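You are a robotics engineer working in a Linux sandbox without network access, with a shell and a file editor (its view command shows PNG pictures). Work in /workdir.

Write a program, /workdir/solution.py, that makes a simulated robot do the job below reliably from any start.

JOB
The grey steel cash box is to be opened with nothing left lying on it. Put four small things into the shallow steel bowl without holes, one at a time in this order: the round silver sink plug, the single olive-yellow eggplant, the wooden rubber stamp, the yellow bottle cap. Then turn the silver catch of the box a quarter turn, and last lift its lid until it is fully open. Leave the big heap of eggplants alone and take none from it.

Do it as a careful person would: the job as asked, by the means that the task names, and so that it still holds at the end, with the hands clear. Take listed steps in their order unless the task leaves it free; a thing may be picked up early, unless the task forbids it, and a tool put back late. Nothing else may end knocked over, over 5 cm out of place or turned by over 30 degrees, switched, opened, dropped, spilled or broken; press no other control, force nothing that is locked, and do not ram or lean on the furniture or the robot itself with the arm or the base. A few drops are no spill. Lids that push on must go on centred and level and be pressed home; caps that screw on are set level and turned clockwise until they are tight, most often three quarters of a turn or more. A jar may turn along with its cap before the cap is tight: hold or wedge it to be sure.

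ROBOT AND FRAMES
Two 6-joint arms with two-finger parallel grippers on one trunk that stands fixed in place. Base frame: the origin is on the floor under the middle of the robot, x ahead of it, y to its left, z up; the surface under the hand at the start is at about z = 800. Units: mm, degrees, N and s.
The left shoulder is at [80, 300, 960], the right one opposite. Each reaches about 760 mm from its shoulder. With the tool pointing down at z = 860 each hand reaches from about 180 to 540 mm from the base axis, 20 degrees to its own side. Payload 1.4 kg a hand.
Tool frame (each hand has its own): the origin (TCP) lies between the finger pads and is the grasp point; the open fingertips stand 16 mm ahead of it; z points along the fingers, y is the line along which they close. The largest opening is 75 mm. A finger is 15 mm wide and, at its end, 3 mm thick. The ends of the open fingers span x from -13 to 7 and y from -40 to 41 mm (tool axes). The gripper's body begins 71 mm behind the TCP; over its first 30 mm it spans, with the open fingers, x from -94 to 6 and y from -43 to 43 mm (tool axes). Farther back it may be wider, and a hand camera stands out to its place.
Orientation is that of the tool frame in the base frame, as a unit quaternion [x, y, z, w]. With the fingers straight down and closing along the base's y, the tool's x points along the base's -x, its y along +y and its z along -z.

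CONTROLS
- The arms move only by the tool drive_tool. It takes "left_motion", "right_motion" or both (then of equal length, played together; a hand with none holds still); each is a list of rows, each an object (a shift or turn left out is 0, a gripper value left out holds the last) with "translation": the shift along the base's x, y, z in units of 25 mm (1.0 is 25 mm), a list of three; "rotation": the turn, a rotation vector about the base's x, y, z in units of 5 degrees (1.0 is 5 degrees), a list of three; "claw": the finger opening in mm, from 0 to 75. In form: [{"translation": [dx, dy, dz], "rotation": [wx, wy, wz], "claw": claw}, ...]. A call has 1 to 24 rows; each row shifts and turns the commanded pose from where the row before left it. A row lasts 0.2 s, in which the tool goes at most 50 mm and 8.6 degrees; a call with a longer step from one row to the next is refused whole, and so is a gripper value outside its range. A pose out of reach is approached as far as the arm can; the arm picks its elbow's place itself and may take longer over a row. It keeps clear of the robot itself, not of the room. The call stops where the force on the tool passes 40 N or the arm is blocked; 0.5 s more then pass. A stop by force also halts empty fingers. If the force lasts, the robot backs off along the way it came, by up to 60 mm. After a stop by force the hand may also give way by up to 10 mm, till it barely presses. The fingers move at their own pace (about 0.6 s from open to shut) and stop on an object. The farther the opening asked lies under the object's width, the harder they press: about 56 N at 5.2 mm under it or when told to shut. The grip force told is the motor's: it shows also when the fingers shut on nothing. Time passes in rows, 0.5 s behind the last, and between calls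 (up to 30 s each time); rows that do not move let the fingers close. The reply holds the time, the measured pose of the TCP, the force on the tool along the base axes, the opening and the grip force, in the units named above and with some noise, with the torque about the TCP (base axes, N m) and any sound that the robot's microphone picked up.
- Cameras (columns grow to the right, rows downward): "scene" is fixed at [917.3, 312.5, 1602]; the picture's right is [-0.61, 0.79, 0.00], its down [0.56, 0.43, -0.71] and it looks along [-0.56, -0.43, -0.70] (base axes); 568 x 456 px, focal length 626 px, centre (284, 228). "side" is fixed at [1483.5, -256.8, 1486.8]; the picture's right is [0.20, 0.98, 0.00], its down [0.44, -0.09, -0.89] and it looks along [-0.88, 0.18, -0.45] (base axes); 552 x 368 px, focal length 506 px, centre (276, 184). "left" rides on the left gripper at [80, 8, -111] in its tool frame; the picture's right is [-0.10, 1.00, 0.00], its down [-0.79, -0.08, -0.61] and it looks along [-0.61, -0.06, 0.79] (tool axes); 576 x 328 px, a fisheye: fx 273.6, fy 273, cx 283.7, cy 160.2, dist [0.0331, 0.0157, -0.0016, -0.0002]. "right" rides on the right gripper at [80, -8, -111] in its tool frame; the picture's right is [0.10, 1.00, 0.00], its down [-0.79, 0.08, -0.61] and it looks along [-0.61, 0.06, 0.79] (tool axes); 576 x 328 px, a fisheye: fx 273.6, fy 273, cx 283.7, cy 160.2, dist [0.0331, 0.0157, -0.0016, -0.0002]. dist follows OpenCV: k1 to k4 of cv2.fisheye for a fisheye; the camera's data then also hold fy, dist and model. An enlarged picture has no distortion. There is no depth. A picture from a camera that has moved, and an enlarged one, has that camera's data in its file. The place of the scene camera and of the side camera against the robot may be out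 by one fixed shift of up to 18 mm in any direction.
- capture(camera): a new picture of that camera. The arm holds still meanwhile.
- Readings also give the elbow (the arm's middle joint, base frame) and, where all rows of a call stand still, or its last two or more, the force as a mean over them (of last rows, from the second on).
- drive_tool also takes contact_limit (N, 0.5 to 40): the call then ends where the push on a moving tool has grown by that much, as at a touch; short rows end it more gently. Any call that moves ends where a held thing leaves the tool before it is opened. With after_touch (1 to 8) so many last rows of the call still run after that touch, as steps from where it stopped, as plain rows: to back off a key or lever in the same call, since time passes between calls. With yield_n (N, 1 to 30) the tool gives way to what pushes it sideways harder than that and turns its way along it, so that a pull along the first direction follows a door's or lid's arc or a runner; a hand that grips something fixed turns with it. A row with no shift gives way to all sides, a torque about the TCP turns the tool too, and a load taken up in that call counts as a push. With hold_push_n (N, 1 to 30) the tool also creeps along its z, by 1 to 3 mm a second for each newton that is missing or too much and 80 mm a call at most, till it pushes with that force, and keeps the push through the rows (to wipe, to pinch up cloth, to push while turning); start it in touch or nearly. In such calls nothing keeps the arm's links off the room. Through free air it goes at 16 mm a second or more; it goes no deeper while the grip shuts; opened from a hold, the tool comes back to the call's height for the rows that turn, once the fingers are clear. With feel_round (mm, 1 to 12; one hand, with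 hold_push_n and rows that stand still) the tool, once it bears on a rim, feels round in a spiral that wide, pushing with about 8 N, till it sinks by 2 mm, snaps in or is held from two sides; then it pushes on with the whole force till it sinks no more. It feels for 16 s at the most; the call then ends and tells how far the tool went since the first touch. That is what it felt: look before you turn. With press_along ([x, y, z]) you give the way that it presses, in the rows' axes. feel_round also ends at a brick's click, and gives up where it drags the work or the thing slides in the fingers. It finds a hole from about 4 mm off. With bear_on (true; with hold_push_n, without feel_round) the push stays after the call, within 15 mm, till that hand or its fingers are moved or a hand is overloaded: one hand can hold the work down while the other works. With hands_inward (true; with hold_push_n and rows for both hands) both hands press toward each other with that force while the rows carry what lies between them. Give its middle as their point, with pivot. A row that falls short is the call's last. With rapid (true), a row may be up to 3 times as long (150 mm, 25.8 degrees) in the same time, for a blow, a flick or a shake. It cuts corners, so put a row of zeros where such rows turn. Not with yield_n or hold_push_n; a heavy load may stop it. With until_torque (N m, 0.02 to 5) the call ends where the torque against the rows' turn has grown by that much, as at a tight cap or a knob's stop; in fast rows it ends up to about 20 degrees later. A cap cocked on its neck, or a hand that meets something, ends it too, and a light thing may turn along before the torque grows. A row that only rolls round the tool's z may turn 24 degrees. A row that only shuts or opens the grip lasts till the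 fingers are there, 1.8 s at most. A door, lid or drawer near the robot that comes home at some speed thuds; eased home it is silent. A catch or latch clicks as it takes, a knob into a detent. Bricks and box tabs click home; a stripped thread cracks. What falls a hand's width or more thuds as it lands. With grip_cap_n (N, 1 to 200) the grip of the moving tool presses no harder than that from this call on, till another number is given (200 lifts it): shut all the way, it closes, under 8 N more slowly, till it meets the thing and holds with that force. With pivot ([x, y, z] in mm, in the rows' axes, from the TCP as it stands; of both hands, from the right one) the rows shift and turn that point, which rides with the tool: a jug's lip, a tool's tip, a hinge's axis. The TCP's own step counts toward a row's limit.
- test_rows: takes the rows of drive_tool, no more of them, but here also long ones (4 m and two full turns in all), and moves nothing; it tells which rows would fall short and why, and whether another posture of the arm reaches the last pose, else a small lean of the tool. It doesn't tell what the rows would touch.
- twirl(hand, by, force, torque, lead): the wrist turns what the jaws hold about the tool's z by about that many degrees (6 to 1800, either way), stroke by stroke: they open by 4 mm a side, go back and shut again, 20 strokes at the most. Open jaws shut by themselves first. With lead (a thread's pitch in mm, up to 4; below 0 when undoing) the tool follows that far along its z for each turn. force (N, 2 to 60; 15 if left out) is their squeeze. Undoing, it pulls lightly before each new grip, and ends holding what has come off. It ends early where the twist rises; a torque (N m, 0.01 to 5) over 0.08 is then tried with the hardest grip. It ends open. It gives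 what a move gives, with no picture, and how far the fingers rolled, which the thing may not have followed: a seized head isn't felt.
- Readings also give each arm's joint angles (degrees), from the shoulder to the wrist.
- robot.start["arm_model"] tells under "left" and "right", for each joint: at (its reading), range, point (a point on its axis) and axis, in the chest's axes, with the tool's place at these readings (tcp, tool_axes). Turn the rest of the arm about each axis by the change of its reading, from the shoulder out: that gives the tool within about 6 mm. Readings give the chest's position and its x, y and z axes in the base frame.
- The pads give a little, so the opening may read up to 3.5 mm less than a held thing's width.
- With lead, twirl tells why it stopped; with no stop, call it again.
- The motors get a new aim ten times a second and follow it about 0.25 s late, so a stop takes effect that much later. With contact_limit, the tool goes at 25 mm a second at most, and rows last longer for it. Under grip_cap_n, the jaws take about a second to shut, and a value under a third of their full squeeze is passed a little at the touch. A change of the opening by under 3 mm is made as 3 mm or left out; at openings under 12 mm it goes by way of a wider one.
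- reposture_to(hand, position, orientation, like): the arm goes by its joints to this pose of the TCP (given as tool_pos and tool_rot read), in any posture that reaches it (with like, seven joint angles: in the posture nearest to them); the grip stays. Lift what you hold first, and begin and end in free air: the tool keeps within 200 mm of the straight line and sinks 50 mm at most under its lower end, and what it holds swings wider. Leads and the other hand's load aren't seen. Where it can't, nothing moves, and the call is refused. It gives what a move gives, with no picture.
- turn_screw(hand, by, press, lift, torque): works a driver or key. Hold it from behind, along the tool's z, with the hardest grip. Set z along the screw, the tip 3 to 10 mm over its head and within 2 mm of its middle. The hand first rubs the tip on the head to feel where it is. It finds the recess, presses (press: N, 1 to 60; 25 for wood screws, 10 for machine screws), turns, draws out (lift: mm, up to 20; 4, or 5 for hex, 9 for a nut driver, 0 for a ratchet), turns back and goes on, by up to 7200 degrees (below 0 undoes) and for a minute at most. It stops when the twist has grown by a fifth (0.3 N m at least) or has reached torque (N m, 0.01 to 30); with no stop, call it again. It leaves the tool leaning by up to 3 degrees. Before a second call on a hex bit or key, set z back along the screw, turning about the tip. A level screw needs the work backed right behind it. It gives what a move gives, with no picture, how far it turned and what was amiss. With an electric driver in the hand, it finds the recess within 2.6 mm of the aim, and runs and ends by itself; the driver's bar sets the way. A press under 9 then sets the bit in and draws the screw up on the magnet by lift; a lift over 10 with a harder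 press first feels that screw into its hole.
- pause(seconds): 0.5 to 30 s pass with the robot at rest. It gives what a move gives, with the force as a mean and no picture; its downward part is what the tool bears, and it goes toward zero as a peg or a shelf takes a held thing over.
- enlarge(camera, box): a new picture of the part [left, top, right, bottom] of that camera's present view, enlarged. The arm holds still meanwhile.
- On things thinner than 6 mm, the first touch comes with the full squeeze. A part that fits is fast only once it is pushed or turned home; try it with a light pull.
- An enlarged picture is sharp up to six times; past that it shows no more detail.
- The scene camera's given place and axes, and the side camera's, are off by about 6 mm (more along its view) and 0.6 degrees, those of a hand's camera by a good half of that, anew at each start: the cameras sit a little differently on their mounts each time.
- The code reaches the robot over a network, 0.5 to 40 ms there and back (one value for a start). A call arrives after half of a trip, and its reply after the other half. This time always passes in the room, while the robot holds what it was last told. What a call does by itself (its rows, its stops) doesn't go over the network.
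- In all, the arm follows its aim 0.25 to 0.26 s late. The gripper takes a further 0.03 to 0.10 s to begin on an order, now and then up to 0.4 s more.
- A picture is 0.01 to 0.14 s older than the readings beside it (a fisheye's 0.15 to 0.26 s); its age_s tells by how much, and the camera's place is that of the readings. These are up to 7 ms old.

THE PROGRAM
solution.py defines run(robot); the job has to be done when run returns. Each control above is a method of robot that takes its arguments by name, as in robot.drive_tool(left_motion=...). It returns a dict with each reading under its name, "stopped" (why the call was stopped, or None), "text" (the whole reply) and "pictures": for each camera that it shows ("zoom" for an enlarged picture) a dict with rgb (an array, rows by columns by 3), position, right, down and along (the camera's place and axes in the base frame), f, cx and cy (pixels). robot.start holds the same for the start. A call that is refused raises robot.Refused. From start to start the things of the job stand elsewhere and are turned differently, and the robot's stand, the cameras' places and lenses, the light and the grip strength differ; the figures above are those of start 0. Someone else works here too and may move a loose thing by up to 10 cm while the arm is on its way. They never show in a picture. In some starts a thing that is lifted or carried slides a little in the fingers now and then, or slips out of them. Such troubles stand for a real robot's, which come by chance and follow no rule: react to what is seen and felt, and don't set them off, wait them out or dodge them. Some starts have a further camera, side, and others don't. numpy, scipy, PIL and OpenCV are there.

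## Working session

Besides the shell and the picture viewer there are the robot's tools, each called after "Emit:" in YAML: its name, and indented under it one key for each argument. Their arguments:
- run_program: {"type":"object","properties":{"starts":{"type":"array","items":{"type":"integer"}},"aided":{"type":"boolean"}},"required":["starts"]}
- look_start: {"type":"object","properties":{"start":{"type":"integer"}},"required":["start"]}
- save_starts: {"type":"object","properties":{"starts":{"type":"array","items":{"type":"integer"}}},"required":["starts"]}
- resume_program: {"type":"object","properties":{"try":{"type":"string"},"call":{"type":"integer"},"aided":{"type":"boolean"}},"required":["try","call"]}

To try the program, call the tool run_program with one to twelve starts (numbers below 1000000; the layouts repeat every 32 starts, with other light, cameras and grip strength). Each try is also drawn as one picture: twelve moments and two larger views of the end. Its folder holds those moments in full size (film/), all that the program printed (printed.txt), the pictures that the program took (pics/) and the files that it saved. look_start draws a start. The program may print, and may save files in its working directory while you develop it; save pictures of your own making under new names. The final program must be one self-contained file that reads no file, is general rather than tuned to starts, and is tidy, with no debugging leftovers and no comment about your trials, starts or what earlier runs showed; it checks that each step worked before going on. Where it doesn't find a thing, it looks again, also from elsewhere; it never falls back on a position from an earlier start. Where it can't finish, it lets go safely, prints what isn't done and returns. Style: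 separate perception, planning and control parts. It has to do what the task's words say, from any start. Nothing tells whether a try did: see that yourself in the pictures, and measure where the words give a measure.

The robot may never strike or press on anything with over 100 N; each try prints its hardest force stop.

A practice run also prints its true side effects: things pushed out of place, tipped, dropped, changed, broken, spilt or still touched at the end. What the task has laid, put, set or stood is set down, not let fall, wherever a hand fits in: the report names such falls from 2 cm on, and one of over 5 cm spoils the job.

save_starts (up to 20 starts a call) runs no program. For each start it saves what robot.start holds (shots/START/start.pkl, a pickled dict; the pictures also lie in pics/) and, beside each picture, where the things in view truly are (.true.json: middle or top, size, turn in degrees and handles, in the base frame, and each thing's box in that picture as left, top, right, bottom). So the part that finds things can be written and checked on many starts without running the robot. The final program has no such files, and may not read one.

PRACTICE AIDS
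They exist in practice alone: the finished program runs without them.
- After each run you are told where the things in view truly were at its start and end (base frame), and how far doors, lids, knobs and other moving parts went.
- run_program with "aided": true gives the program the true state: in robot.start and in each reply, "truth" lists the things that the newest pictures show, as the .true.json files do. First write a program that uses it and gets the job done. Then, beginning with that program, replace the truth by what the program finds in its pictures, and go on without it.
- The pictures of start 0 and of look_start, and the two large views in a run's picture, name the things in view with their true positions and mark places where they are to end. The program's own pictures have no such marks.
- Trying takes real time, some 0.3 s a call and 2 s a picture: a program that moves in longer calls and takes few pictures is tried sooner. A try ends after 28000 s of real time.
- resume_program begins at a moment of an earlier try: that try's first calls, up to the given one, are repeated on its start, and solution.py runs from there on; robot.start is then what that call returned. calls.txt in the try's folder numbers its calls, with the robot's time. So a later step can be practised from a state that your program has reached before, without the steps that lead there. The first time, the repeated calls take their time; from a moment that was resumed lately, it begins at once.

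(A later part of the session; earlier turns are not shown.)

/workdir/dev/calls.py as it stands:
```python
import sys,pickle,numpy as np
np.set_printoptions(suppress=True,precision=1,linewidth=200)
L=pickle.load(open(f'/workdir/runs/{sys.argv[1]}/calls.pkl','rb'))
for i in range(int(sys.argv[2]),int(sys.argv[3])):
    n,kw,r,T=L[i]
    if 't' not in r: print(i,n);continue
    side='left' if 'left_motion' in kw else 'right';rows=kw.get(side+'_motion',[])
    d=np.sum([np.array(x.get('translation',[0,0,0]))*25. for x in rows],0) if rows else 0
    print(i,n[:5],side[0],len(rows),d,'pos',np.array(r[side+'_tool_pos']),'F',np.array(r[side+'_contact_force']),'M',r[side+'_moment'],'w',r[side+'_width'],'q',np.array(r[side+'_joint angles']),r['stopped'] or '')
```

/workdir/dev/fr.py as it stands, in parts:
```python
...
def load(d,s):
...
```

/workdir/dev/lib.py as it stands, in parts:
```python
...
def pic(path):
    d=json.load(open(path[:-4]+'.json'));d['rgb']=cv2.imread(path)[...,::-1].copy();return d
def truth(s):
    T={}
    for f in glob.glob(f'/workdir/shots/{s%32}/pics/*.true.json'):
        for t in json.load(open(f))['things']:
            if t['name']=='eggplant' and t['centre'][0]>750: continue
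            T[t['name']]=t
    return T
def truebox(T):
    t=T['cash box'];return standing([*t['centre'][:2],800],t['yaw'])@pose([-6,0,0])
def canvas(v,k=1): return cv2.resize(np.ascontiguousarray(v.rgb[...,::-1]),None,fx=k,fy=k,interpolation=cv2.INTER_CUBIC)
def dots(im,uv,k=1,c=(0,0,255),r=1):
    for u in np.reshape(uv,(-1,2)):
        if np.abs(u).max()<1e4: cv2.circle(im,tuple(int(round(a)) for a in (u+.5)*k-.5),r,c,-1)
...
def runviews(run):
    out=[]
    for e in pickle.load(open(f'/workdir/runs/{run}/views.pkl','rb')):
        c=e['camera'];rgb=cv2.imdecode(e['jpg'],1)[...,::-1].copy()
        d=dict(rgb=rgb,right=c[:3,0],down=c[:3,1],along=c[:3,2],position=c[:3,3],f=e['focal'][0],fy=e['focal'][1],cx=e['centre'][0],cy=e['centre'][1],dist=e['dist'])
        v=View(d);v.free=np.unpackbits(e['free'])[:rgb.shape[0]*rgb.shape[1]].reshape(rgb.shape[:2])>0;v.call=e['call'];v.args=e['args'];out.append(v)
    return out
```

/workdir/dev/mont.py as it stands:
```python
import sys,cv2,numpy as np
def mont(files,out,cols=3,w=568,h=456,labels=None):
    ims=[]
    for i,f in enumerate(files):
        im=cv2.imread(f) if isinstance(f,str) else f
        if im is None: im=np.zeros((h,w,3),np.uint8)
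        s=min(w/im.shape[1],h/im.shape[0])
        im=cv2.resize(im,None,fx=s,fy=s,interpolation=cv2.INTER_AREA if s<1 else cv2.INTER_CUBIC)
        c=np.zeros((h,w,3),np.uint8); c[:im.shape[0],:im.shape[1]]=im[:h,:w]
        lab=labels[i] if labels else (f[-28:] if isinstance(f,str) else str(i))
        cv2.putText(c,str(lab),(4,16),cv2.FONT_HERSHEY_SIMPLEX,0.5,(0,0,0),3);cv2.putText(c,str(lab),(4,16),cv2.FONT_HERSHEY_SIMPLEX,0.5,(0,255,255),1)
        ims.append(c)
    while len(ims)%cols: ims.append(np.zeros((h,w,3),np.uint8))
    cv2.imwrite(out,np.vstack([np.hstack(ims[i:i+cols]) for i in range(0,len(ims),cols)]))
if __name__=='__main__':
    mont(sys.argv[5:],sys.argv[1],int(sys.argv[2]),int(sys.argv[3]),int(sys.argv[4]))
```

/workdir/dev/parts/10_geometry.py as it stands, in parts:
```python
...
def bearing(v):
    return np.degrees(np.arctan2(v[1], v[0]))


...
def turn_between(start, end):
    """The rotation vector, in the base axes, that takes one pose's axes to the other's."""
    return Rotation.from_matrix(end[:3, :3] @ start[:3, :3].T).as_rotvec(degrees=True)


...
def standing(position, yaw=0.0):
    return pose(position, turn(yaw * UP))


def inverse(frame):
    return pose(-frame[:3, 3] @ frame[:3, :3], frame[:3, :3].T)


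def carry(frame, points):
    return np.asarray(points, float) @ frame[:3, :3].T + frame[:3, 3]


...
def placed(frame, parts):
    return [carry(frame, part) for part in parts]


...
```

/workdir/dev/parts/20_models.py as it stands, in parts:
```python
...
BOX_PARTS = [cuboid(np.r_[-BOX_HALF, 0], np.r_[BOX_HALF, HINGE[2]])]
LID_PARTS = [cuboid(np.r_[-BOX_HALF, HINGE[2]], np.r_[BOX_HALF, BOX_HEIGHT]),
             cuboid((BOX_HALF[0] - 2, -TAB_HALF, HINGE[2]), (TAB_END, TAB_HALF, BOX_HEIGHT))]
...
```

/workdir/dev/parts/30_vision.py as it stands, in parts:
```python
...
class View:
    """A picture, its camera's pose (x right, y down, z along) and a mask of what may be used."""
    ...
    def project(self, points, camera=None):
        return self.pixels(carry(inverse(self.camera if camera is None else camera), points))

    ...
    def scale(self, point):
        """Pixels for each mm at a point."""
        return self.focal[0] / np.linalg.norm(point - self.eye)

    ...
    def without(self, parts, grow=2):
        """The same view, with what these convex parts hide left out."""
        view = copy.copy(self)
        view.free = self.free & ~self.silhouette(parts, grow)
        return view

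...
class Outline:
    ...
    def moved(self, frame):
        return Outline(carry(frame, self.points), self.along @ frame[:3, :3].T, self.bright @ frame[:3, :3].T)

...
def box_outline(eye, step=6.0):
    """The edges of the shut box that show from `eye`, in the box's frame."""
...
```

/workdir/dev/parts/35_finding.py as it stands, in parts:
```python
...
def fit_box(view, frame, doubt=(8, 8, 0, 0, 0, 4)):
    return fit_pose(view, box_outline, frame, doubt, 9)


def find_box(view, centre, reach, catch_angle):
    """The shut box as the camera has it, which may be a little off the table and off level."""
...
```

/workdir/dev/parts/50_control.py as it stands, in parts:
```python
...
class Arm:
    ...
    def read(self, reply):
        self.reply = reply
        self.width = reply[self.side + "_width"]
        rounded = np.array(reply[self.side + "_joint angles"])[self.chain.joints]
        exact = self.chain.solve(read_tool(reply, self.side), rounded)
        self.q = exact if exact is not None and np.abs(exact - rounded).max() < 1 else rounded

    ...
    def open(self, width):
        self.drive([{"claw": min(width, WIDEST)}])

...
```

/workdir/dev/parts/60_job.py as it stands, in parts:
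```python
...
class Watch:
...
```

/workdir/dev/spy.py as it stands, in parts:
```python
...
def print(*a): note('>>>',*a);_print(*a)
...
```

```bash
cd /workdir; cat > /tmp/a.py <<'E'
exec(open('/workdir/dev/lib.py').read())
V_=runviews('016_start133')
T=truth(133);print(T['cash box']['centre'],T['cash box']['yaw'],truebox(T)[:3,3])
C=pickle.load(open('runs/016_start133/calls.pkl','rb'));print({k:(v['centre'],v['yaw']) for k,v in C[0][3].items()})
v0,v1=V_[0],V_[1]
print(v1.rgb.shape,v1.eye,v0.eye)
f0=find_box(v0,Watch.WORK_MIDDLE,340,0);f1=find_box(v1,f0.frame[:3,3],30,0);f2=fit_box(v1,f0.frame,(10,10,10,.6,.6,5))
ims=[]
for f in (f0,f1,f2):
    print(f.frame[:3,3],f.score,turn_between(standing((0,0,0),bearing(f.frame[:3,0])),f.frame))
    im=canvas(v1,2)
    eye=carry(inverse(f.frame),v1.eye);print(eye)
    dots(im,v1.project(box_outline(eye).moved(f.frame).points),2);ims.append(im)
cv2.imwrite('/tmp/o.png',np.hstack(ims[1:]))
E
python /tmp/a.py
```

```text
[487.0, 74.0, 834.0] -120.0 [490.   79.2 800. ]Traceback (most recent call last):
  File "/tmp/a.py", line 4, in <module>
    C=pickle.load(open('runs/016_start133/calls.pkl','rb'));print({k:(v['centre'],v['yaw']) for k,v in C[0][3].items()})
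                                                                                  ~^^^^^^^
KeyError: 'yaw'
```

View /tmp/o.png

```text
The path /tmp/o.png does not exist. Please provide a valid path.
```

```bash
cd /workdir; sed -i "s/v\['yaw'\]/v.get('yaw')/" /tmp/a.py; python /tmp/a.py
```

```text
[487.0, 74.0, 834.0] -120.0 [490.   79.2 800. ]
{'plug': ([497.0, 32.0, 880.0], -90.0), 'scale bowl': ([589.0, -222.0, 822.0], -175.0), 'eggplant': ([487.0, 146.0, 894.0], -121.0), 'rubber stamp': ([555.0, 102.0, 906.0], -120.0), 'lid': ([442.0, 96.0, 873.0], -90.0), 'cash box catch': ([507.0, -18.0, 873.0], None), 'cash box lid': ([489.0, 78.0, 865.0], None), 'cash box': ([487.0, 74.0, 834.0], -120.0)}
(456, 568, 3) [1053.9 -408.4 1471. ] [1053.9 -408.4 1471. ]
[485.7  84.9 804.5] 0.7540406308901595 [-0.1  0.2 -0. ]
[143.5 737.6 667.7]
[474.8  94.5 791.9] 0.5851944312534136 [-0.   2.3 -0. ]
[170.4 726.8 701.6]
[484.9  86.1 802.6] 0.6341637546581714 [-0.1  0.4 -0. ]
[145.  736.8 671.7]
```

View /tmp/o.png

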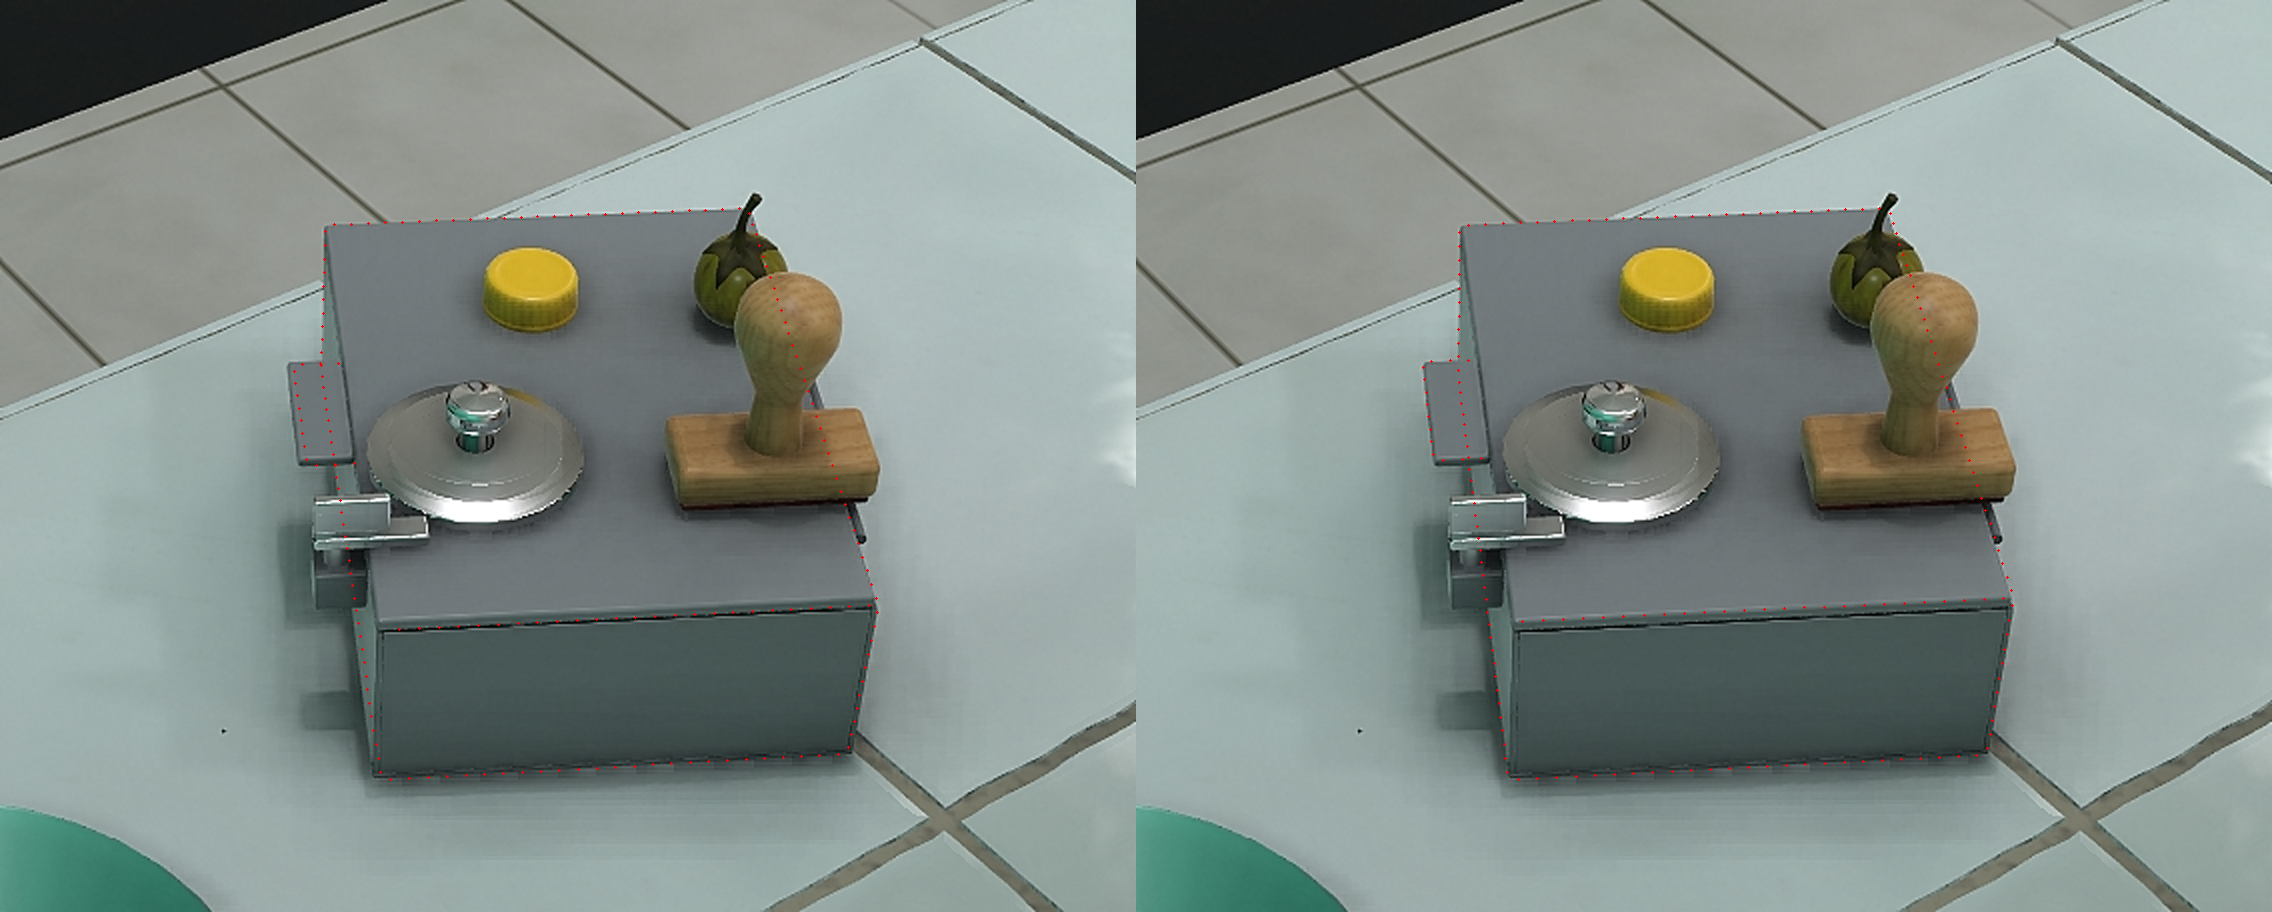

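```bash
cd /workdir; cat > dev/tb2.py <<'E'
exec(open('/workdir/dev/lib.py').read())
from multiprocessing import Pool
cv2.setNumThreads(1)
def one(a):
    kind,s,src=a;T=truth(s);tb=truebox(T)
    def line(f):
        l=inverse(tb)@f.frame
        return f'{np.round(l[:3,3])} {np.round(turn_between(np.eye(4),l),1)} {f.score:.2f}'
    if kind=='run':
        vs=runviews(src);f0=find_box(vs[0],Watch.WORK_MIDDLE,340,0);f1=find_box(vs[1],f0.frame[:3,3],30,0)
        return f'{src[4:]:9} {line(f0)} | {line(f1)}'
    v=View(pic(src));f0=find_box(v,Watch.WORK_MIDDLE,340,0)
    f2=find_box(v.without(placed(tb,BOX_PARTS+LID_PARTS),3),Watch.WORK_MIDDLE,340,0)
    return f'{kind} {s} {line(f0)} false {f2.score:.2f}'
if __name__=='__main__':
    jobs=[]
    if 'run' in sys.argv: jobs+=[('run',int(r.split('start')[1]),r) for r in sorted(os.listdir('runs')) if r>='013' and os.path.exists(f'runs/{r}/views.pkl')]
    for k in ('scene','side'):
        if k in sys.argv: jobs+=[(k,s,f) for s in range(32) for f in glob.glob(f'shots/{s}/pics/*{k}.png')]
    with Pool(2) as p:
        for l in p.imap(one,jobs): print(l)
E
time python dev/tb2.py run side
```

```text
start0    [2. 3. 8.] [0.2 0.5 0.1] 0.89 | [2. 3. 8.] [-0.1  0.6 -0.1] 0.84
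start1    [ 5.  2. 19.] [-0.2 -0.1 -0.2] 0.88 | [ 5.  1. 19.] [-0.3 -0.  -0.2] 0.82
start100  [ 3.  2. -2.] [ 0.5 -0.2  0.3] 0.76 | [ 2.  2. -3.] [ 0.5 -0.   0.2] 0.70
start102  [ 7.  4. -4.] [-0.3  0.  -0.2] 0.76 | [ 7.  4. -5.] [-0.3 -0.1 -0.2] 0.81
start104  [-0. -8. 17.] [ 0.6  0.5 -0.4] 0.89 | [-1. -8. 16.] [ 0.4  0.3 -0.6] 0.85
start106  [ 6.  1. 19.] [ 0.2 -0.3  0.3] 0.81 | [ 6. -0. 17.] [ 0.  -0.6  0.5] 0.80
start108  [ 9. -3.  9.] [ 0.4 -1.   0.1] 0.77 | [ 9. -3.  8.] [ 0.1 -0.9  0.1] 0.69
start110  [ 9.  3. 11.] [-0.1 -0.5 -0.4] 0.92 | [ 9.  3. 11.] [-0.1 -0.6 -0.4] 0.86
start112  [-11.  -4.  -2.] [ 0.1 -0.1 -0.6] 0.80 | [-12.  -4.  -3.] [ 0.  -0.4 -0.6] 0.69
start114  [ -5. -10.   7.] [-0.2  0.5 -0.3] 0.73 | [ -6. -13.   4.] [-0.5  0.2  0.1] 0.64
start116  [ -2. -10.   4.] [-0.  -0.1  0.3] 0.92 | [-3. -9.  3.] [-0.2 -0.2  0.4] 0.80
start118  [ -9. -11.  13.] [-0.4  0.2 -0.5] 0.83 | [ -9. -11.  13.] [-0.5 -0.1 -0.1] 0.77
start120  [ 0. -4. 11.] [-0.5  0.5 -0.8] 0.86 | [ 0. -3. 11.] [-0.4 -0.  -0.4] 0.82
start122  [-8.  0. 14.] [-0.1  1.  -0.5] 0.81 | [-8. -0. 14.] [-0.1  1.  -0.5] 0.78
start3    [ 8. 14. -2.] [0.1 0.2 0.5] 0.74 | [ 9. 13. -2.] [0.  0.  0.4] 0.70
start4    [ 5. -4. -1.] [ 0.1  0.5 -0. ] 0.88 | [ 5. -4. -2.] [ 0.   0.6 -0.1] 0.84
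start5    [-3. -9. -2.] [-0.  -1.  -0.1] 0.90 | [ -4. -10.  -4.] [-0.2 -1.  -0.1] 0.79
start6    [ 6. -2. 10.] [0.2 0.2 0. ] 0.79 | [ 5. -2. 10.] [ 0.   0.2 -0.1] 0.75
start131  [ 5. -3.  4.] [ 0.1  0.3 -0.6] 0.72 | [ 4. -2.  6.] [ 0.2 -0.2 -0.4] 0.72
start133  [-3. -7.  4.] [-0.1 -0.3 -0.2] 0.75 | [ -6. -21.  -8.] [-2.  -1.1  0.8] 0.59
start135  [-5. -5.  3.] [-0.3  0.4 -0.2] 0.71 | [-6. -3.  5.] [-0.1  0.4 -0.1] 0.71
start137  [-6. -2. 11.] [-0.1 -0.3 -0.2] 0.90 | [-6. -2. 10.] [-0.2 -0.2 -0.2] 0.79
start139  [21. 13.  9.] [1.2 0.2 0.8] 0.81 | [21. 13.  9.] [1.1 0.2 0.7] 0.75
start141  [  1. -15.   7.] [-0.1 -0.5  0.7] 0.92 | [  1. -14.   7.] [-0.1 -0.5  0.8] 0.82
start143  [-6. -8. -8.] [-0.2  0.7 -0.5] 0.74 | [-8. -5. -6.] [-0.   0.6 -0.4] 0.72
start145  [ 2.  3. 21.] [0.1 0.2 0.4] 0.90 | [ 2.  3. 21.] [0.2 0.3 0.4] 0.89
start147  [ 7.  9. -2.] [1.2 0.8 0. ] 0.78 | [ 5.  9. -1.] [ 1.1  0.9 -0.1] 0.75
start149  [11.  4.  6.] [ 0.1 -0.6  0.7] 0.83 | [9. 3. 4.] [ 0.1 -0.2  0.6] 0.70
start151  [ 0. -0.  2.] [-0.5  0.8  0.2] 0.74 | [ 8. -1.  3.] [-0.7 -0.5 -0.2] 0.49
start153  [-12.  -9.   8.] [ 0.6  0.4 -0. ] 0.83 | [-12. -10.   8.] [ 0.6  0.5 -0. ] 0.82
side 0 [ 3. -7.  0.] [-0.2  0.3 -0.4] 0.67 false 0.37
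side 1 [ 4.  1. 10.] [ 0.  -0.   0.3] 0.80 false 0.38
side 2 [-7. -6. 13.] [-0.1  0.1 -0.1] 0.91 false 0.49
side 3 [-1. -9.  5.] [-0.4  0.  -0. ] 0.71 false 0.32
side 4 [-10.  -5.  11.] [ 0.  -0.2  0.2] 0.91 false 0.38
side 5 [-8. -6. 10.] [-0.2  0.1 -0.2] 0.57 false 0.26
side 6 [ 3. -5. 11.] [-0.3 -0.1  0.6] 0.71 false 0.52
side 7 [ 6. -5. 11.] [0.1 0.  0.3] 0.60 false 0.30
side 8 [  3. -33.   3.] [-0.7  0.7 -1.3] 0.58 false 0.36
side 9 [ 5. -5.  3.] [-0.1  0.2 -0.4] 0.68 false 0.32
side 10 [-1. -8.  9.] [-0.2 -0.   0.1] 0.79 false 0.54
side 11 [  1. -12.   8.] [-0.3  0.1  0.2] 0.78 false 0.56
side 12 [ -9. -28.   4.] [ 0.3  0.4 -1.1] 0.51 false 0.31
side 13 [-3. -9. 15.] [-0.2  0.1 -0. ] 0.89 false 0.40
side 14 [ 11. -31.  -0.] [-0.4 -0.1  0. ] 0.79 false 0.19
side 15 [106. -63. -11.] [  0.5   0.7 -87.8] 0.44 false 0.35
side 16 [-2. -8.  7.] [ 1.2 -0.3  0.3] 0.70 false 0.18
side 17 [-2. -5.  6.] [-0.2  0.6  0.1] 0.77 false 0.30
side 18 [-1.  4.  8.] [-0.1  0.2  0. ] 0.65 false 0.32
side 19 [ 43. -66.  -0.] [ 0.   0.6 69. ] 0.38 false 0.38
side 20 [  3. -10.   3.] [ 1.   0.4 -1. ] 0.52 false 0.42
side 21 [-4. -6. 12.] [-0.6  0.2 -0.3] 0.67 false 0.24
side 22 [  1. -13.   5.] [-0.5  0.3 -0.5] 0.75 false 0.35
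side 23 [ 4.  1. 11.] [-0.1  0.3 -0.2] 0.79 false 0.35
side 24 [ -0. -10.   9.] [-0.1  0.1  0.5] 0.84 false 0.33
side 25 [ 5. -5.  6.] [-0.1  0.4  0. ] 0.73 false 0.35
side 26 [ 6. -9. 13.] [-0.3 -0.1  0.1] 0.67 false 0.40
side 27 [  4. -32.  -1.] [ 0.4  0.5 -0.4] 0.63 false 0.28
side 28 [ 5. -2. 20.] [-0.6 -0.3  0.9] 0.78 false 0.34
side 29 [  1. -10.   3.] [-0.5  0.2 -0. ] 0.78 false 0.19
side 30 [  4. -10.  13.] [-0.2 -0.1  0.4] 0.83 false 0.36
side 31 [11.  5.  5.] [0.5 0.2 0.7] 0.68 false 0.37
real	0m30.591s
user	0m58.120s
sys	0m1.478s
```

```bash
cd /workdir; grep -h "<= check_bowl" runs/01[3-6]*/log.txt | sed 's/.*, //; s/)//' | sort -n | awk '{printf "%s ",$1} END{print ""}' | cut -c1-900; grep -H "tilt" runs/015_start*/log.txt | grep plug | cut -c1-150; for r in 3 4 5 6; do grep -n "find_thing.*plug" runs/015_start$r/log.txt | head -8 | cut -c1-170; done
```

```text
0.00 0.00 0.00 0.00 0.00 0.00 0.00 0.00 0.00 0.00 0.00 0.00 0.00 0.00 0.00 0.00 0.00 0.00 0.00 0.00 0.00 0.00 0.00 0.00 0.00 0.00 0.00 0.00 0.00 0.00 0.00 0.00 0.15 0.38 0.41 0.41 0.49 0.62 0.63 0.68 0.75 0.76 0.88 0.99 1.75 
runs/015_start3/log.txt:      [truth] plug [497. -18. 881.] -> [495. -20. 903.] tilt 1
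runs/015_start3/log.txt:      [truth] plug [495. -20. 903.] -> [501. -91. 829.] tilt 111
runs/015_start4/log.txt:      [truth] plug [447.  32. 881.] -> [446.  31. 910.] tilt 0
runs/015_start4/log.txt:      [truth] plug [446.  31. 910.] -> [457. -77. 817.] tilt 138
runs/015_start4/log.txt:      [truth] plug [457. -77. 817.] -> [462. -80. 817.] tilt 140
runs/015_start4/log.txt:      [truth] plug [462. -80. 817.] -> [466. -77. 817.] tilt 138
runs/015_start4/log.txt:      [truth] plug [465. -77. 817.] -> [464. -79. 822.] tilt 128
runs/015_start4/log.txt:      [truth] plug [464. -79. 822.] -> [462. -76. 817.] tilt 138
runs/015_start4/log.txt:      [truth] plug [462. -76. 817.] -> [458. -77. 817.] tilt 140
runs/015_start4/log.txt:      [truth] plug [464. -77. 817.] -> [467. -79. 822.] tilt 128
runs/015_start4/log.txt:      [truth] plug [467. -79. 822.] -> [465. -75. 817.] tilt 138
runs/015_start4/log.txt:      [truth] plug [465. -75. 817.] -> [461. -76. 817.] tilt 140
runs/015_start4/log.txt:      [truth] plug [462. -74. 817.] -> [467. -77. 823.] tilt 125
runs/015_start4/log.txt:      [truth] plug [467. -77. 823.] -> [465. -73. 817.] tilt 138
runs/015_start4/log.txt:      [truth] plug [466. -72. 817.] -> [469. -73. 822.] tilt 128
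runs/015_start4/log.txt:      [truth] plug [469. -73. 822.] -> [467. -70. 817.] tilt 138
runs/015_start5/log.txt:      [truth] plug [498.  32. 881.] -> [496.  31. 905.] tilt 1
runs/015_start5/log.txt:      [truth] plug [496.  31. 905.] -> [506.  23. 889.] tilt 15
runs/015_start5/log.txt:      [truth] plug [507.  23. 889.] -> [495.  11. 893.] tilt 21
runs/015_start5/log.txt:      [truth] plug [495.  11. 893.] -> [ 565. -212.  858.] tilt 21
runs/015_start5/log.txt:      [truth] plug [ 565. -212.  857.] -> [ 581. -202.  833.] tilt 17
runs/015_start5/log.txt:      [truth] plug [ 581. -202.  833.] -> [ 582. -201.  836.] tilt 17
runs/015_start5/log.txt:      [truth] plug [ 582. -201.  837.] -> [ 581. -201.  826.] tilt 16
runs/015_start5/log.txt:      [truth] plug [ 581. -201.  826.] -> [ 576. -202.  817.] tilt 0
runs/015_start6/log.txt:      [truth] plug [498.  32. 880.] -> [495.  32. 904.] tilt 1
runs/015_start6/log.txt:      [truth] plug [495.  32. 904.] -> [ 609. -201.  817.] tilt 0
16:    find_thing v9 plug . [497.2  15.  800. ] 130 => [504.6 -32.9 867. ] yaw -0.0 up 1.00 s 0.86
54:    find_thing v21 plug . [ 512.  -226.3  874.6] 130 => [ 395.2 -256.3  803.7] yaw 0.0 up 1.00 s 0.40
60:    find_thing v24 plug . [ 512.  -226.3  874.6] 130 => [ 614.4 -169.1  800. ] yaw -0.0 up 1.00 s 0.35
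62:    find_thing v25 plug . [ 512.  -226.3  874.6] 130 => [ 620.4 -213.2  800. ] yaw 0.0 up 1.00 s 0.47
63:    find_thing v26 plug . [ 590. -280.  800.] 130 => [ 474.1 -354.7  800. ] yaw 0.0 up 1.00 s 0.32
64:    find_thing v27 plug . [ 370. -280.  800.] 130 => [ 395.5 -258.   803.7] yaw -0.0 up 1.00 s 0.41
65:    find_thing v28 plug . [590. -50. 800.] 130 => [ 693.1 -162.5  800. ] yaw 0.0 up 1.00 s 0.30
66:    find_thing v29 plug . [370. -50. 800.] 130 => [342.9  66.2 800. ] yaw 0.0 up 1.00 s 0.32
16:    find_thing v9 plug . [433.8  77.4 800. ] 130 => [440.8  29.9 867. ] yaw 0.0 up 1.00 s 0.86
49:    find_thing v15 plug . [ 518.5 -170.9  870.6] 130 => [453.7 -83.  800. ] yaw -0.0 up 1.00 s 0.48
53:    find_thing v16 plug . [ 518.5 -170.9  870.6] 130 => [455.5 -75.6 800. ] yaw -0.0 up 1.00 s 0.48
55:    find_thing v17 plug . [ 518.5 -170.9  870.6] 130 => [454.4 -63.8 800. ] yaw -0.0 up 1.00 s 0.44
56:    find_thing v18 plug . [ 590. -280.  800.] 130 => [ 532.5 -315.8  800. ] yaw -0.0 up 1.00 s 0.28
57:    find_thing v19 plug . [590. -50. 800.] 130 => [ 552.3 -140.1  804.4] yaw 0.0 up 1.00 s 0.27
58:    find_thing v20 plug . [ 370. -280.  800.] 130 => [ 293.2 -234.2  800. ] yaw -0.0 up 1.00 s 0.27
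59:    find_thing v21 plug . [370. -50. 800.] 130 => [454.4 -81.2 800. ] yaw -0.0 up 1.00 s 0.55
17:    find_thing v9 plug . [483.9  87.7 800. ] 130 => [490.7  39.  867. ] yaw -0.0 up 1.00 s 0.84
49:    find_thing v15 plug . [ 569.6 -192.8  879.8] 130 => [ 592.5 -267.7  806.2] yaw -0.0 up 1.00 s 0.34
53:    find_thing v16 plug . [ 569.6 -192.8  879.8] 130 => [551.9 -59.9 800. ] yaw 0.0 up 1.00 s 0.36
55:    find_thing v17 plug . [ 569.6 -192.8  879.8] 130 => [ 643.9 -206.9  803.7] yaw -0.0 up 1.00 s 0.41
56:    find_thing v18 plug . [ 590. -280.  800.] 130 => [ 570.2 -191.8  803.7] yaw 0.0 up 1.00 s 0.36
57:    find_thing v19 plug . [590. -50. 800.] 130 => [496.1  26.  867. ] yaw 0.0 up 1.00 s 0.58
16:    find_thing v9 plug . [485.3  75.7 800. ] 130 => [492.4  28.5 867. ] yaw -0.0 up 1.00 s 0.89
49:    find_thing v15 plug . [ 601.1 -203.9  872.4] 130 => [ 602.8 -207.8  803.7] yaw -0.0 up 1.00 s 0.81
```

```bash
cd /workdir; cat > /tmp/a.py <<'E'
exec(open('/workdir/dev/lib.py').read())
ims=[]
for run,idx,p in (('015_start4',(15,16,17,21),(457,-77,817)),('015_start3',(21,24,28,29),(501,-91,829))):
    vs=runviews(run)
    for i in idx:
        v=vs[i];u=v.project(np.array(p,float));h=55*v.scale(np.array(p,float))
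        M=np.array([[150/h,0,150-u[0]*150/h],[0,150/h,150-u[1]*150/h]])
        ims.append(cv2.warpAffine(np.ascontiguousarray(v.rgb[...,::-1]),M,(300,300),flags=cv2.INTER_CUBIC))
cv2.imwrite('/tmp/o.png',np.vstack([np.hstack(ims[:4]),np.hstack(ims[4:])]))
C=pickle.load(open('runs/015_start4/calls.pkl','rb'))
print(C[-1][3]['plug'])
E
python /tmp/a.py
```

```text
{'name': 'plug', 'centre': [467.0, -70.0, 817.0], 'size': [68.0, 68.0, 27.0], 'yaw': -148.0, 'tilt': 138, 'foot_top_z': [779.0, 855.0], 'handles': [[465.0, -64.0, 810.0]]}
```

View /tmp/o.png

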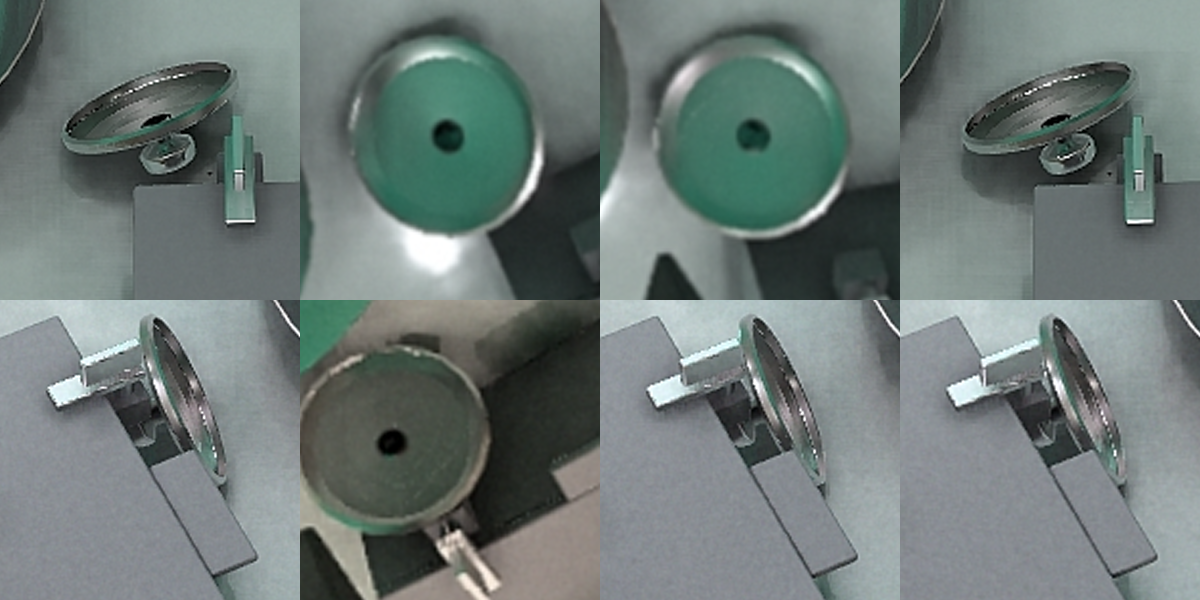

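```bash
cd /workdir; cat dev/stats.py; python dev/stats.py 014 016; grep -A12 "left the tool" runs/016_start151/log.txt | cut -c1-170 | head -30
```

```text
import sys,re,glob,numpy as np,collections
np.set_printoptions(suppress=True,precision=2,linewidth=220)
D=collections.defaultdict(list)
num=lambda s:np.array([float(x) for x in s.split()])
for f in sorted(sum([glob.glob(f'/workdir/runs/{p}*/log.txt') for p in sys.argv[1:]],[])):
    s=f.split('/')[-2];cur=None
    for l in open(f):
        m=re.match(r'\[\d+ t\d+\] pick \w+ (\w+)',l)
        if m: cur=m[1]
        if 'turn_catch' in l: cur='catch'
        m=re.search(r'fit_thing v\d+ (\w+) \[([^]]*)\] \((.*)\) => \[([^]]*)\].* s (\S+)',l)
        if m:
            k='hover' if m[3].startswith('4') else 'held';D[k,m[1],'score'].append((float(m[5]),s));d=num(m[4])-num(m[2])
            D[k,m[1],'dz'].append((d[2],s));D[k,m[1],'dxy'].append((np.hypot(*d[:2]),s))
        m=re.search(r'find_thing v(\d+) (\w+) .* => \[([^]]*)\].* s (\S+)',l)
        if m: D['first' if cur is None else 'seek',m[2],'score'].append((float(m[4]),s))
        m=re.search(r'grip right (\S+) (\S+)',l)
        if m: D['grip',cur,'w'].append((float(m[1]),s));D['grip',cur,'F'].append((float(m[2]),s))
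        m=re.search(r'check_things \[([^]]*)\]',l)
        if m: D['offset',cur,'mm'].append((np.linalg.norm(num(m[1])),s))
        m=re.search(r'fit_bowl v\d+ \[([^]]*)\] \(6.* => \[([^]]*)\].* s (\S+)',l)
        if m: d=num(m[2])-num(m[1]);D['handbowl','','score'].append((float(m[3]),s));D['handbowl','','dxy'].append((np.hypot(*d[:2]),s));D['handbowl','','dz'].append((d[2],s))
        m=re.search(r'sight_box .*sd\[([^]]*)\] => \[([^]]*)\] (\d+)/(\d+)',l)
        if m and num(m[1])[0]<10: D['sight',cur or 'cal','share'].append((int(m[3])/max(int(m[4]),1),s));D['sight',cur or 'cal','mm'].append((np.linalg.norm(num(m[2])[:3]),s));D['sight',cur or 'cal','hits'].append((int(m[3]),s))
        m=re.search(r'(find_catch_angle|find_lid_angle).* => \((\S+), (\S+)\)',l)
        if m: D[m[1],'','score'].append((float(m[3]),s))
        if m and m[1]=='find_lid_angle': D[m[1],'','angle'].append((float(m[2]),s))
        m=re.search(r'(fit_open_box|find_box|find_bowl).* s (\S+)',l)
        if m: D[m[1],'','score'].append((float(m[2]),s))
        m=re.search(r'settle (\w+) .* err \[([^]]*)\]',l)
        if m: D['settle',m[1],'mm'].append((np.linalg.norm(num(m[2])),s))
        m=re.search(r'\[cpu\] (\S+)',l)
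        if m: D['cpu','','s'].append((float(m[1]),s))
        if '[sound]' in l or '[stopped]' in l: print(s,l.strip()[:150])
for k in sorted(D):
    v=sorted(D[k]);print(*k,len(v),np.percentile([a for a,b in v],[0,10,50,90,100]),v[0][1][4:],v[-1][1][4:])
014_start108 [stopped] 149 stopped in row 4 (right hand): the held thing left the tool; the commanded pose is now the measured one
016_start151 [stopped] 31 stopped in row 6 (right hand): the held thing left the tool; the commanded pose is now the measured one
      [stopped] 31 stopped in row 6 (right hand): the held thing left the tool; the commanded pose is now the measured one
>>> Trouble: the right arm stopped short: stopped in row 6 (right hand): the held thing left the tool; the commanded pose is now the measured one.
[32 t49] give_back right
    open right 17.0 [490.7  33.6 919.8] F [ 0.4 -0.3  0.3]
[35 t53] survey
    fit_box v15 [487.5  84.  800. ] => [487.6  83.9 800. ] yaw -120.0 up 1.00 s 0.69
    fit_bowl v16 [ 607.7 -179.9  800. ] => [ 605.2 -178.1  800.6] yaw -0.0 up 1.00 s 0.86
    fit_thing v15 stamp [553.8 104.5 867. ] => [552.6 106.1 867. ] yaw 64.5 up 1.00 s 0.71
    fit_thing v15 cap [439.4 100.  867. ] => [439.5  99.9 867. ] yaw 0.0 up 1.00 s 0.80
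    fit_thing v15 eggplant [483.5 153.  867. ] => [483.3 153.1 867. ] yaw -0.0 up 1.00 s 0.84
[39 t60] seek plug
    find_thing v17 plug . [490.6  33.7 919.8] 130 => [493.1  34.4 867. ] yaw -0.0 up 1.00 s 0.79
    <= seek True
[40 t60] put_in_bowl plugTraceback (most recent call last):
  File "/workdir/dev/stats.py", line 35, in <module>
    for k in sorted(D):
             ~~~~~~^^^
TypeError: '<' not supported between instances of 'str' and 'NoneType'
```

```bash
cd /workdir; sed -i 's/for k in sorted(D):/for k in sorted(D,key=str):/' dev/stats.py; python dev/stats.py 014 016 | tail -n +3; grep -B12 -A12 "stopped\]" runs/014_start108/log.txt | cut -c1-170 | head -40; python dev/calls.py 016_start151 29 34 | cut -c1-200
```

```text
cpu  s 9 [4.38 4.41 5.3  6.05 6.33] start110 start118
find_bowl  score 46 [0.75 0.82 0.88 0.94 0.95] start122 start145
find_box  score 60 [0.23 0.48 0.76 0.89 0.92] start133 start141
find_catch_angle  score 76 [0.4  0.67 0.82 0.88 0.94] start100 start141
find_lid_angle  angle 23 [ 98.09  99.12  99.77 100.89 101.19] start151 start122
find_lid_angle  score 23 [0.7  0.75 0.84 0.9  0.9 ] start151 start147
first cap score 28 [0.   0.59 0.84 0.9  0.92] start118 start143
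first eggplant score 31 [0.6  0.72 0.78 0.87 0.88] start102 start110
first plug score 24 [0.72 0.76 0.84 0.88 0.91] start114 start139
first stamp score 23 [0.64 0.67 0.71 0.82 0.85] start114 start139
fit_open_box  score 23 [0.65 0.73 0.8  0.88 0.89] start102 start153
grip cap F 11 [ 4.6  5.2  6.7  7.3 11.9] start143 start149
grip cap w 11 [30.9 31.  31.1 31.3 31.4] start139 start143
grip catch F 43 [28.   28.5  30.5  32.78 42.2 ] start131 start118
grip catch w 43 [3.7  3.8  4.2  7.82 9.6 ] start135 start106
grip eggplant F 11 [4.  4.1 5.7 6.9 7.5] start141 start145
grip eggplant w 11 [29.8 29.9 30.  30.4 30.6] start131 start135
grip plug F 12 [15.8  15.92 16.75 20.21 20.8 ] start147 start143
grip plug w 12 [19.5  19.5  19.65 19.8  19.9 ] start131 start147
grip stamp F 11 [14.3 14.3 15.2 16.7 17.1] start141 start153
grip stamp w 11 [29.8 30.  30.2 30.4 30.4] start131 start143
grip None F 48 [ 3.4   4.91 12.25 17.13 19.8 ] start118 start120
grip None w 48 [19.5  19.67 30.3  31.3  31.4 ] start110 start114
handbowl  dxy 92 [0.22 1.44 3.33 4.8  6.41] start151 start106
handbowl  dz 92 [-5.8  -4.49 -2.8  -1.3   0.  ] start151 start145
handbowl  score 92 [0.67 0.75 0.84 0.89 0.97] start151 start102
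held cap dxy 23 [0.1  0.17 0.63 1.46 1.92] start120 start100
held cap dz 23 [-2.4  -0.66  0.1   0.58  0.8 ] start102 start137
held cap score 23 [0.06 0.12 0.26 0.44 0.58] start137 start102
held eggplant dxy 23 [0.14 0.2  0.63 1.3  1.4 ] start104 start116
held eggplant dz 23 [-1.   -0.7   0.2   0.94  1.3 ] start120 start137
held eggplant score 23 [0.22 0.34 0.42 0.5  0.57] start114 start137
held plug dxy 23 [0.61 0.86 1.48 2.14 2.38] start116 start118
held plug dz 23 [-0.9  -0.78 -0.4   0.64  1.6 ] start145 start114
held plug score 23 [0.67 0.71 0.76 0.81 0.82] start100 start137
held stamp dxy 23 [0.22 0.33 0.85 1.39 1.61] start137 start120
held stamp dz 23 [-0.8  -0.18  0.4   1.08  1.4 ] start114 start137
held stamp score 23 [0.48 0.5  0.57 0.65 0.7 ] start131 start143
hover cap dxy 38 [0.1  0.2  0.57 1.15 1.39] start149 start135
hover cap dz 38 [-0.9 -0.6 -0.2  0.1  0.4] start153 start151
hover cap score 38 [0.3  0.4  0.59 0.68 0.74] start131 start112
hover eggplant dxy 34 [0.61 0.71 1.56 3.6  4.21] start108 start145
hover eggplant dz 34 [-0.4  0.   1.1  1.8  1.9] start135 start131
hover eggplant score 34 [0.55 0.58 0.69 0.83 0.87] start151 start147
hover plug dxy 24 [0.14 0.38 0.89 1.18 1.44] start110 start114
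hover plug dz 24 [-1.8  -1.7  -1.4  -1.13 -0.6 ] start147 start118
hover plug score 24 [0.71 0.79 0.9  0.93 0.94] start118 start147
hover stamp dxy 44 [0.1  0.9  2.57 5.44 7.57] start131 start151
hover stamp dz 44 [-1.  -0.4  0.8  1.6  2.1] start135 start141
hover stamp score 44 [0.47 0.51 0.58 0.63 0.68] start153 start153
offset cap mm 11 [0.14 0.22 0.52 0.92 1.07] start149 start135
offset eggplant mm 11 [0.37 0.54 0.73 1.27 1.55] start137 start145
offset plug mm 12 [0.22 0.29 0.68 1.51 1.75] start141 start153
offset stamp mm 11 [0.22 0.51 1.43 1.75 2.7 ] start131 start151
seek eggplant score 4 [0.65 0.66 0.71 0.78 0.79] start135 start141
seek plug score 7 [0.53 0.54 0.66 0.72 0.79] start151 start151
seek stamp score 1 [0.7 0.7 0.7 0.7 0.7] start137 start137
settle left mm 25 [0.5  0.75 1.09 1.51 2.16] start141 start116
settle right mm 251 [0.14 0.7  1.26 2.41 8.37] start114 start102
sight cal hits 73 [ 28.   32.2  71.  121.8 128. ] start110 start147
sight cal mm 73 [ 0.24  0.81  1.81  3.4  11.09] start120 start139
sight cal share 73 [0.6  0.65 0.74 0.85 0.87] start110 start112
sight cap hits 11 [61. 63. 70. 74. 76.] start135 start141
sight cap mm 11 [0.81 1.08 1.27 1.99 2.45] start143 start139
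sight cap share 11 [0.67 0.71 0.73 0.77 0.8 ] start131 start141
sight catch hits 157 [ 43.   56.   91.  125.4 133. ] start137 start122
sight catch mm 157 [0.32 0.88 1.99 3.52 8.1 ] start141 start100
sight catch share 157 [0.46 0.56 0.69 0.82 0.86] start110 start122
sight eggplant hits 11 [38. 39. 44. 45. 49.] start135 start131
sight eggplant mm 11 [1.32 1.61 3.47 4.81 5.11] start145 start143
sight eggplant share 11 [0.61 0.63 0.66 0.69 0.7 ] start135 start131
sight plug hits 12 [68.  69.2 73.5 81.7 93. ] start145 start153
sight plug mm 12 [0.22 0.71 1.49 2.13 2.22] start139 start145
sight plug share 12 [0.59 0.62 0.68 0.71 0.85] start131 start153
sight stamp hits 12 [20.  29.  33.  37.7 96. ] start151 start151
sight stamp mm 12 [0.41 0.44 1.15 2.12 4.36] start135 start151
sight stamp share 12 [0.67 0.67 0.71 0.83 0.84] start135 start141
[125 t222] calibrate left
    sight_box v31 [297.8 141.4 950.8] sd[23.5 22.8  8.6  3.6  3.7  4.3] => [-8.7 -8.4  2.5 -0.3 -1.1 -0.4] 93/130
    sight_box v32 [281.9 107.2 953.9] sd[1.5 1.7 1.2 0.5 0.5 0.5] => [-0.3 -0.4 -0.7 -0.2  0.1  0.1] 103/136
    sight_box v33 [345.1 149.8 915.1] sd[1.3 1.8 1.1 0.4 0.4 0.4] => [-0.6 -0.1  0.9  0.2 -0.2 -0.1] 104/143
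    open left 20.1 [344.5 150.  913.3] F [-1.5  0.8  0.3]
    settle left [345.1 150.  896.6] err [-0.1 -0.3  1.2] F [-0.5 -1.2  1.8]
[137 t242] catch_stroke
    sight_box v34 [396.5 -31.9 920.9] sd[1.  1.  1.  0.3 0.4 0.3] => [ 0.3  1.2  1.1  0.2  0.  -0.4] 109/135
    find_catch_angle v34 [383.1  73.  800. ] => (-1.00, 0.90)
    open right 23.9 [396.  -29.8 910.8] F [2.4 1.1 0.8]
    settle right [396.3 -30.4 889.5] err [ 0.1 -0.8 -1.3] F [ 0.   0.2 -1.6]
    grip right 9.5 28.5 [396.8 -33.2 889. ]
      [stopped] 149 stopped in row 4 (right hand): the held thing left the tool; the commanded pose is now the measured one
[151 t269] free_hands
    open right 23.9 [395.  -34.  889.9] F [-2.6 -2.9 -0.9]
    open left 39.9 [341.9 150.3 901.1] F [ 1.2 -0.8 -1.9]
[155 t275] turn_catch
[155 t275] survey
    fit_box v35 [383.1  73.  800. ] => [383.2  72.8 800. ] yaw -120.0 up 1.00 s 0.76
    fit_bowl v36 [ 414.8 -204.1  800. ] => [ 414.8 -204.1  800.1] yaw -0.0 up 1.00 s 0.85
    fit_thing v36 plug [ 398.3 -178.4  803.9] => [ 398.5 -178.6  803.9] yaw -14.0 up 1.00 s 0.77
    fit_thing v36 stamp [ 434.8 -232.5  801.7] => [ 434.8 -232.5  801.7] yaw 34.0 up 1.00 s 0.82
    fit_thing v36 cap [ 386.6 -243.6  803.7] => [ 386.8 -243.6  803.7] yaw -0.0 up 1.00 s 0.76
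    fit_thing v36 eggplant [ 445.2 -162.2  804.4] => [ 445.3 -162.2  804.4] yaw -0.0 up 1.00 s 0.86
[160 t286] calibrate right
29 drive r 4 [ 2.2 -2.7  0. ] pos [491.2  43.4 902.9] F [-3.9 -2.9 -0.9] M [-0.03, -0.02, -0.01] w 45.1 q [39.6 50.5  0.  51.6 50.3 98.9 20.5] 
30 drive r 3 [0. 0. 0.] pos [492.1  43.9 903. ] F [4.8 4.5 3. ] M [-0.09, 0.13, -0.02] w 19.6 q [39.6 50.4  0.  52.  49.6 98.9 20.5] 
31 drive r 8 [-1.8 -1.7 26.8] pos [490.9  43.6 929.6] F [-0.7  0.2 -0.4] M [-0.01, 0.03, 0.05] w 0.7 q [39.7 51.4  0.  43.8 57.1 98.9 20.5] stopped in row 6 (right hand): the held thing left the tool;
32 drive r 3 [0. 0. 0.] pos [490.9  43.6 929.5] F [-0.5  0.   0.1] M [0.02, -0.01, -0.01] w 0.7 q [39.7 51.4  0.  43.8 57.1 98.9 20.5] 
33 drive r 1 [0. 0. 0.] pos [491.   43.5 929.5] F [ 0.4 -0.3  0.3] M [0.03, 0.02, -0.01] w 17.0 q [39.7 51.4  0.  43.8 57.1 98.9 20.5] 
```

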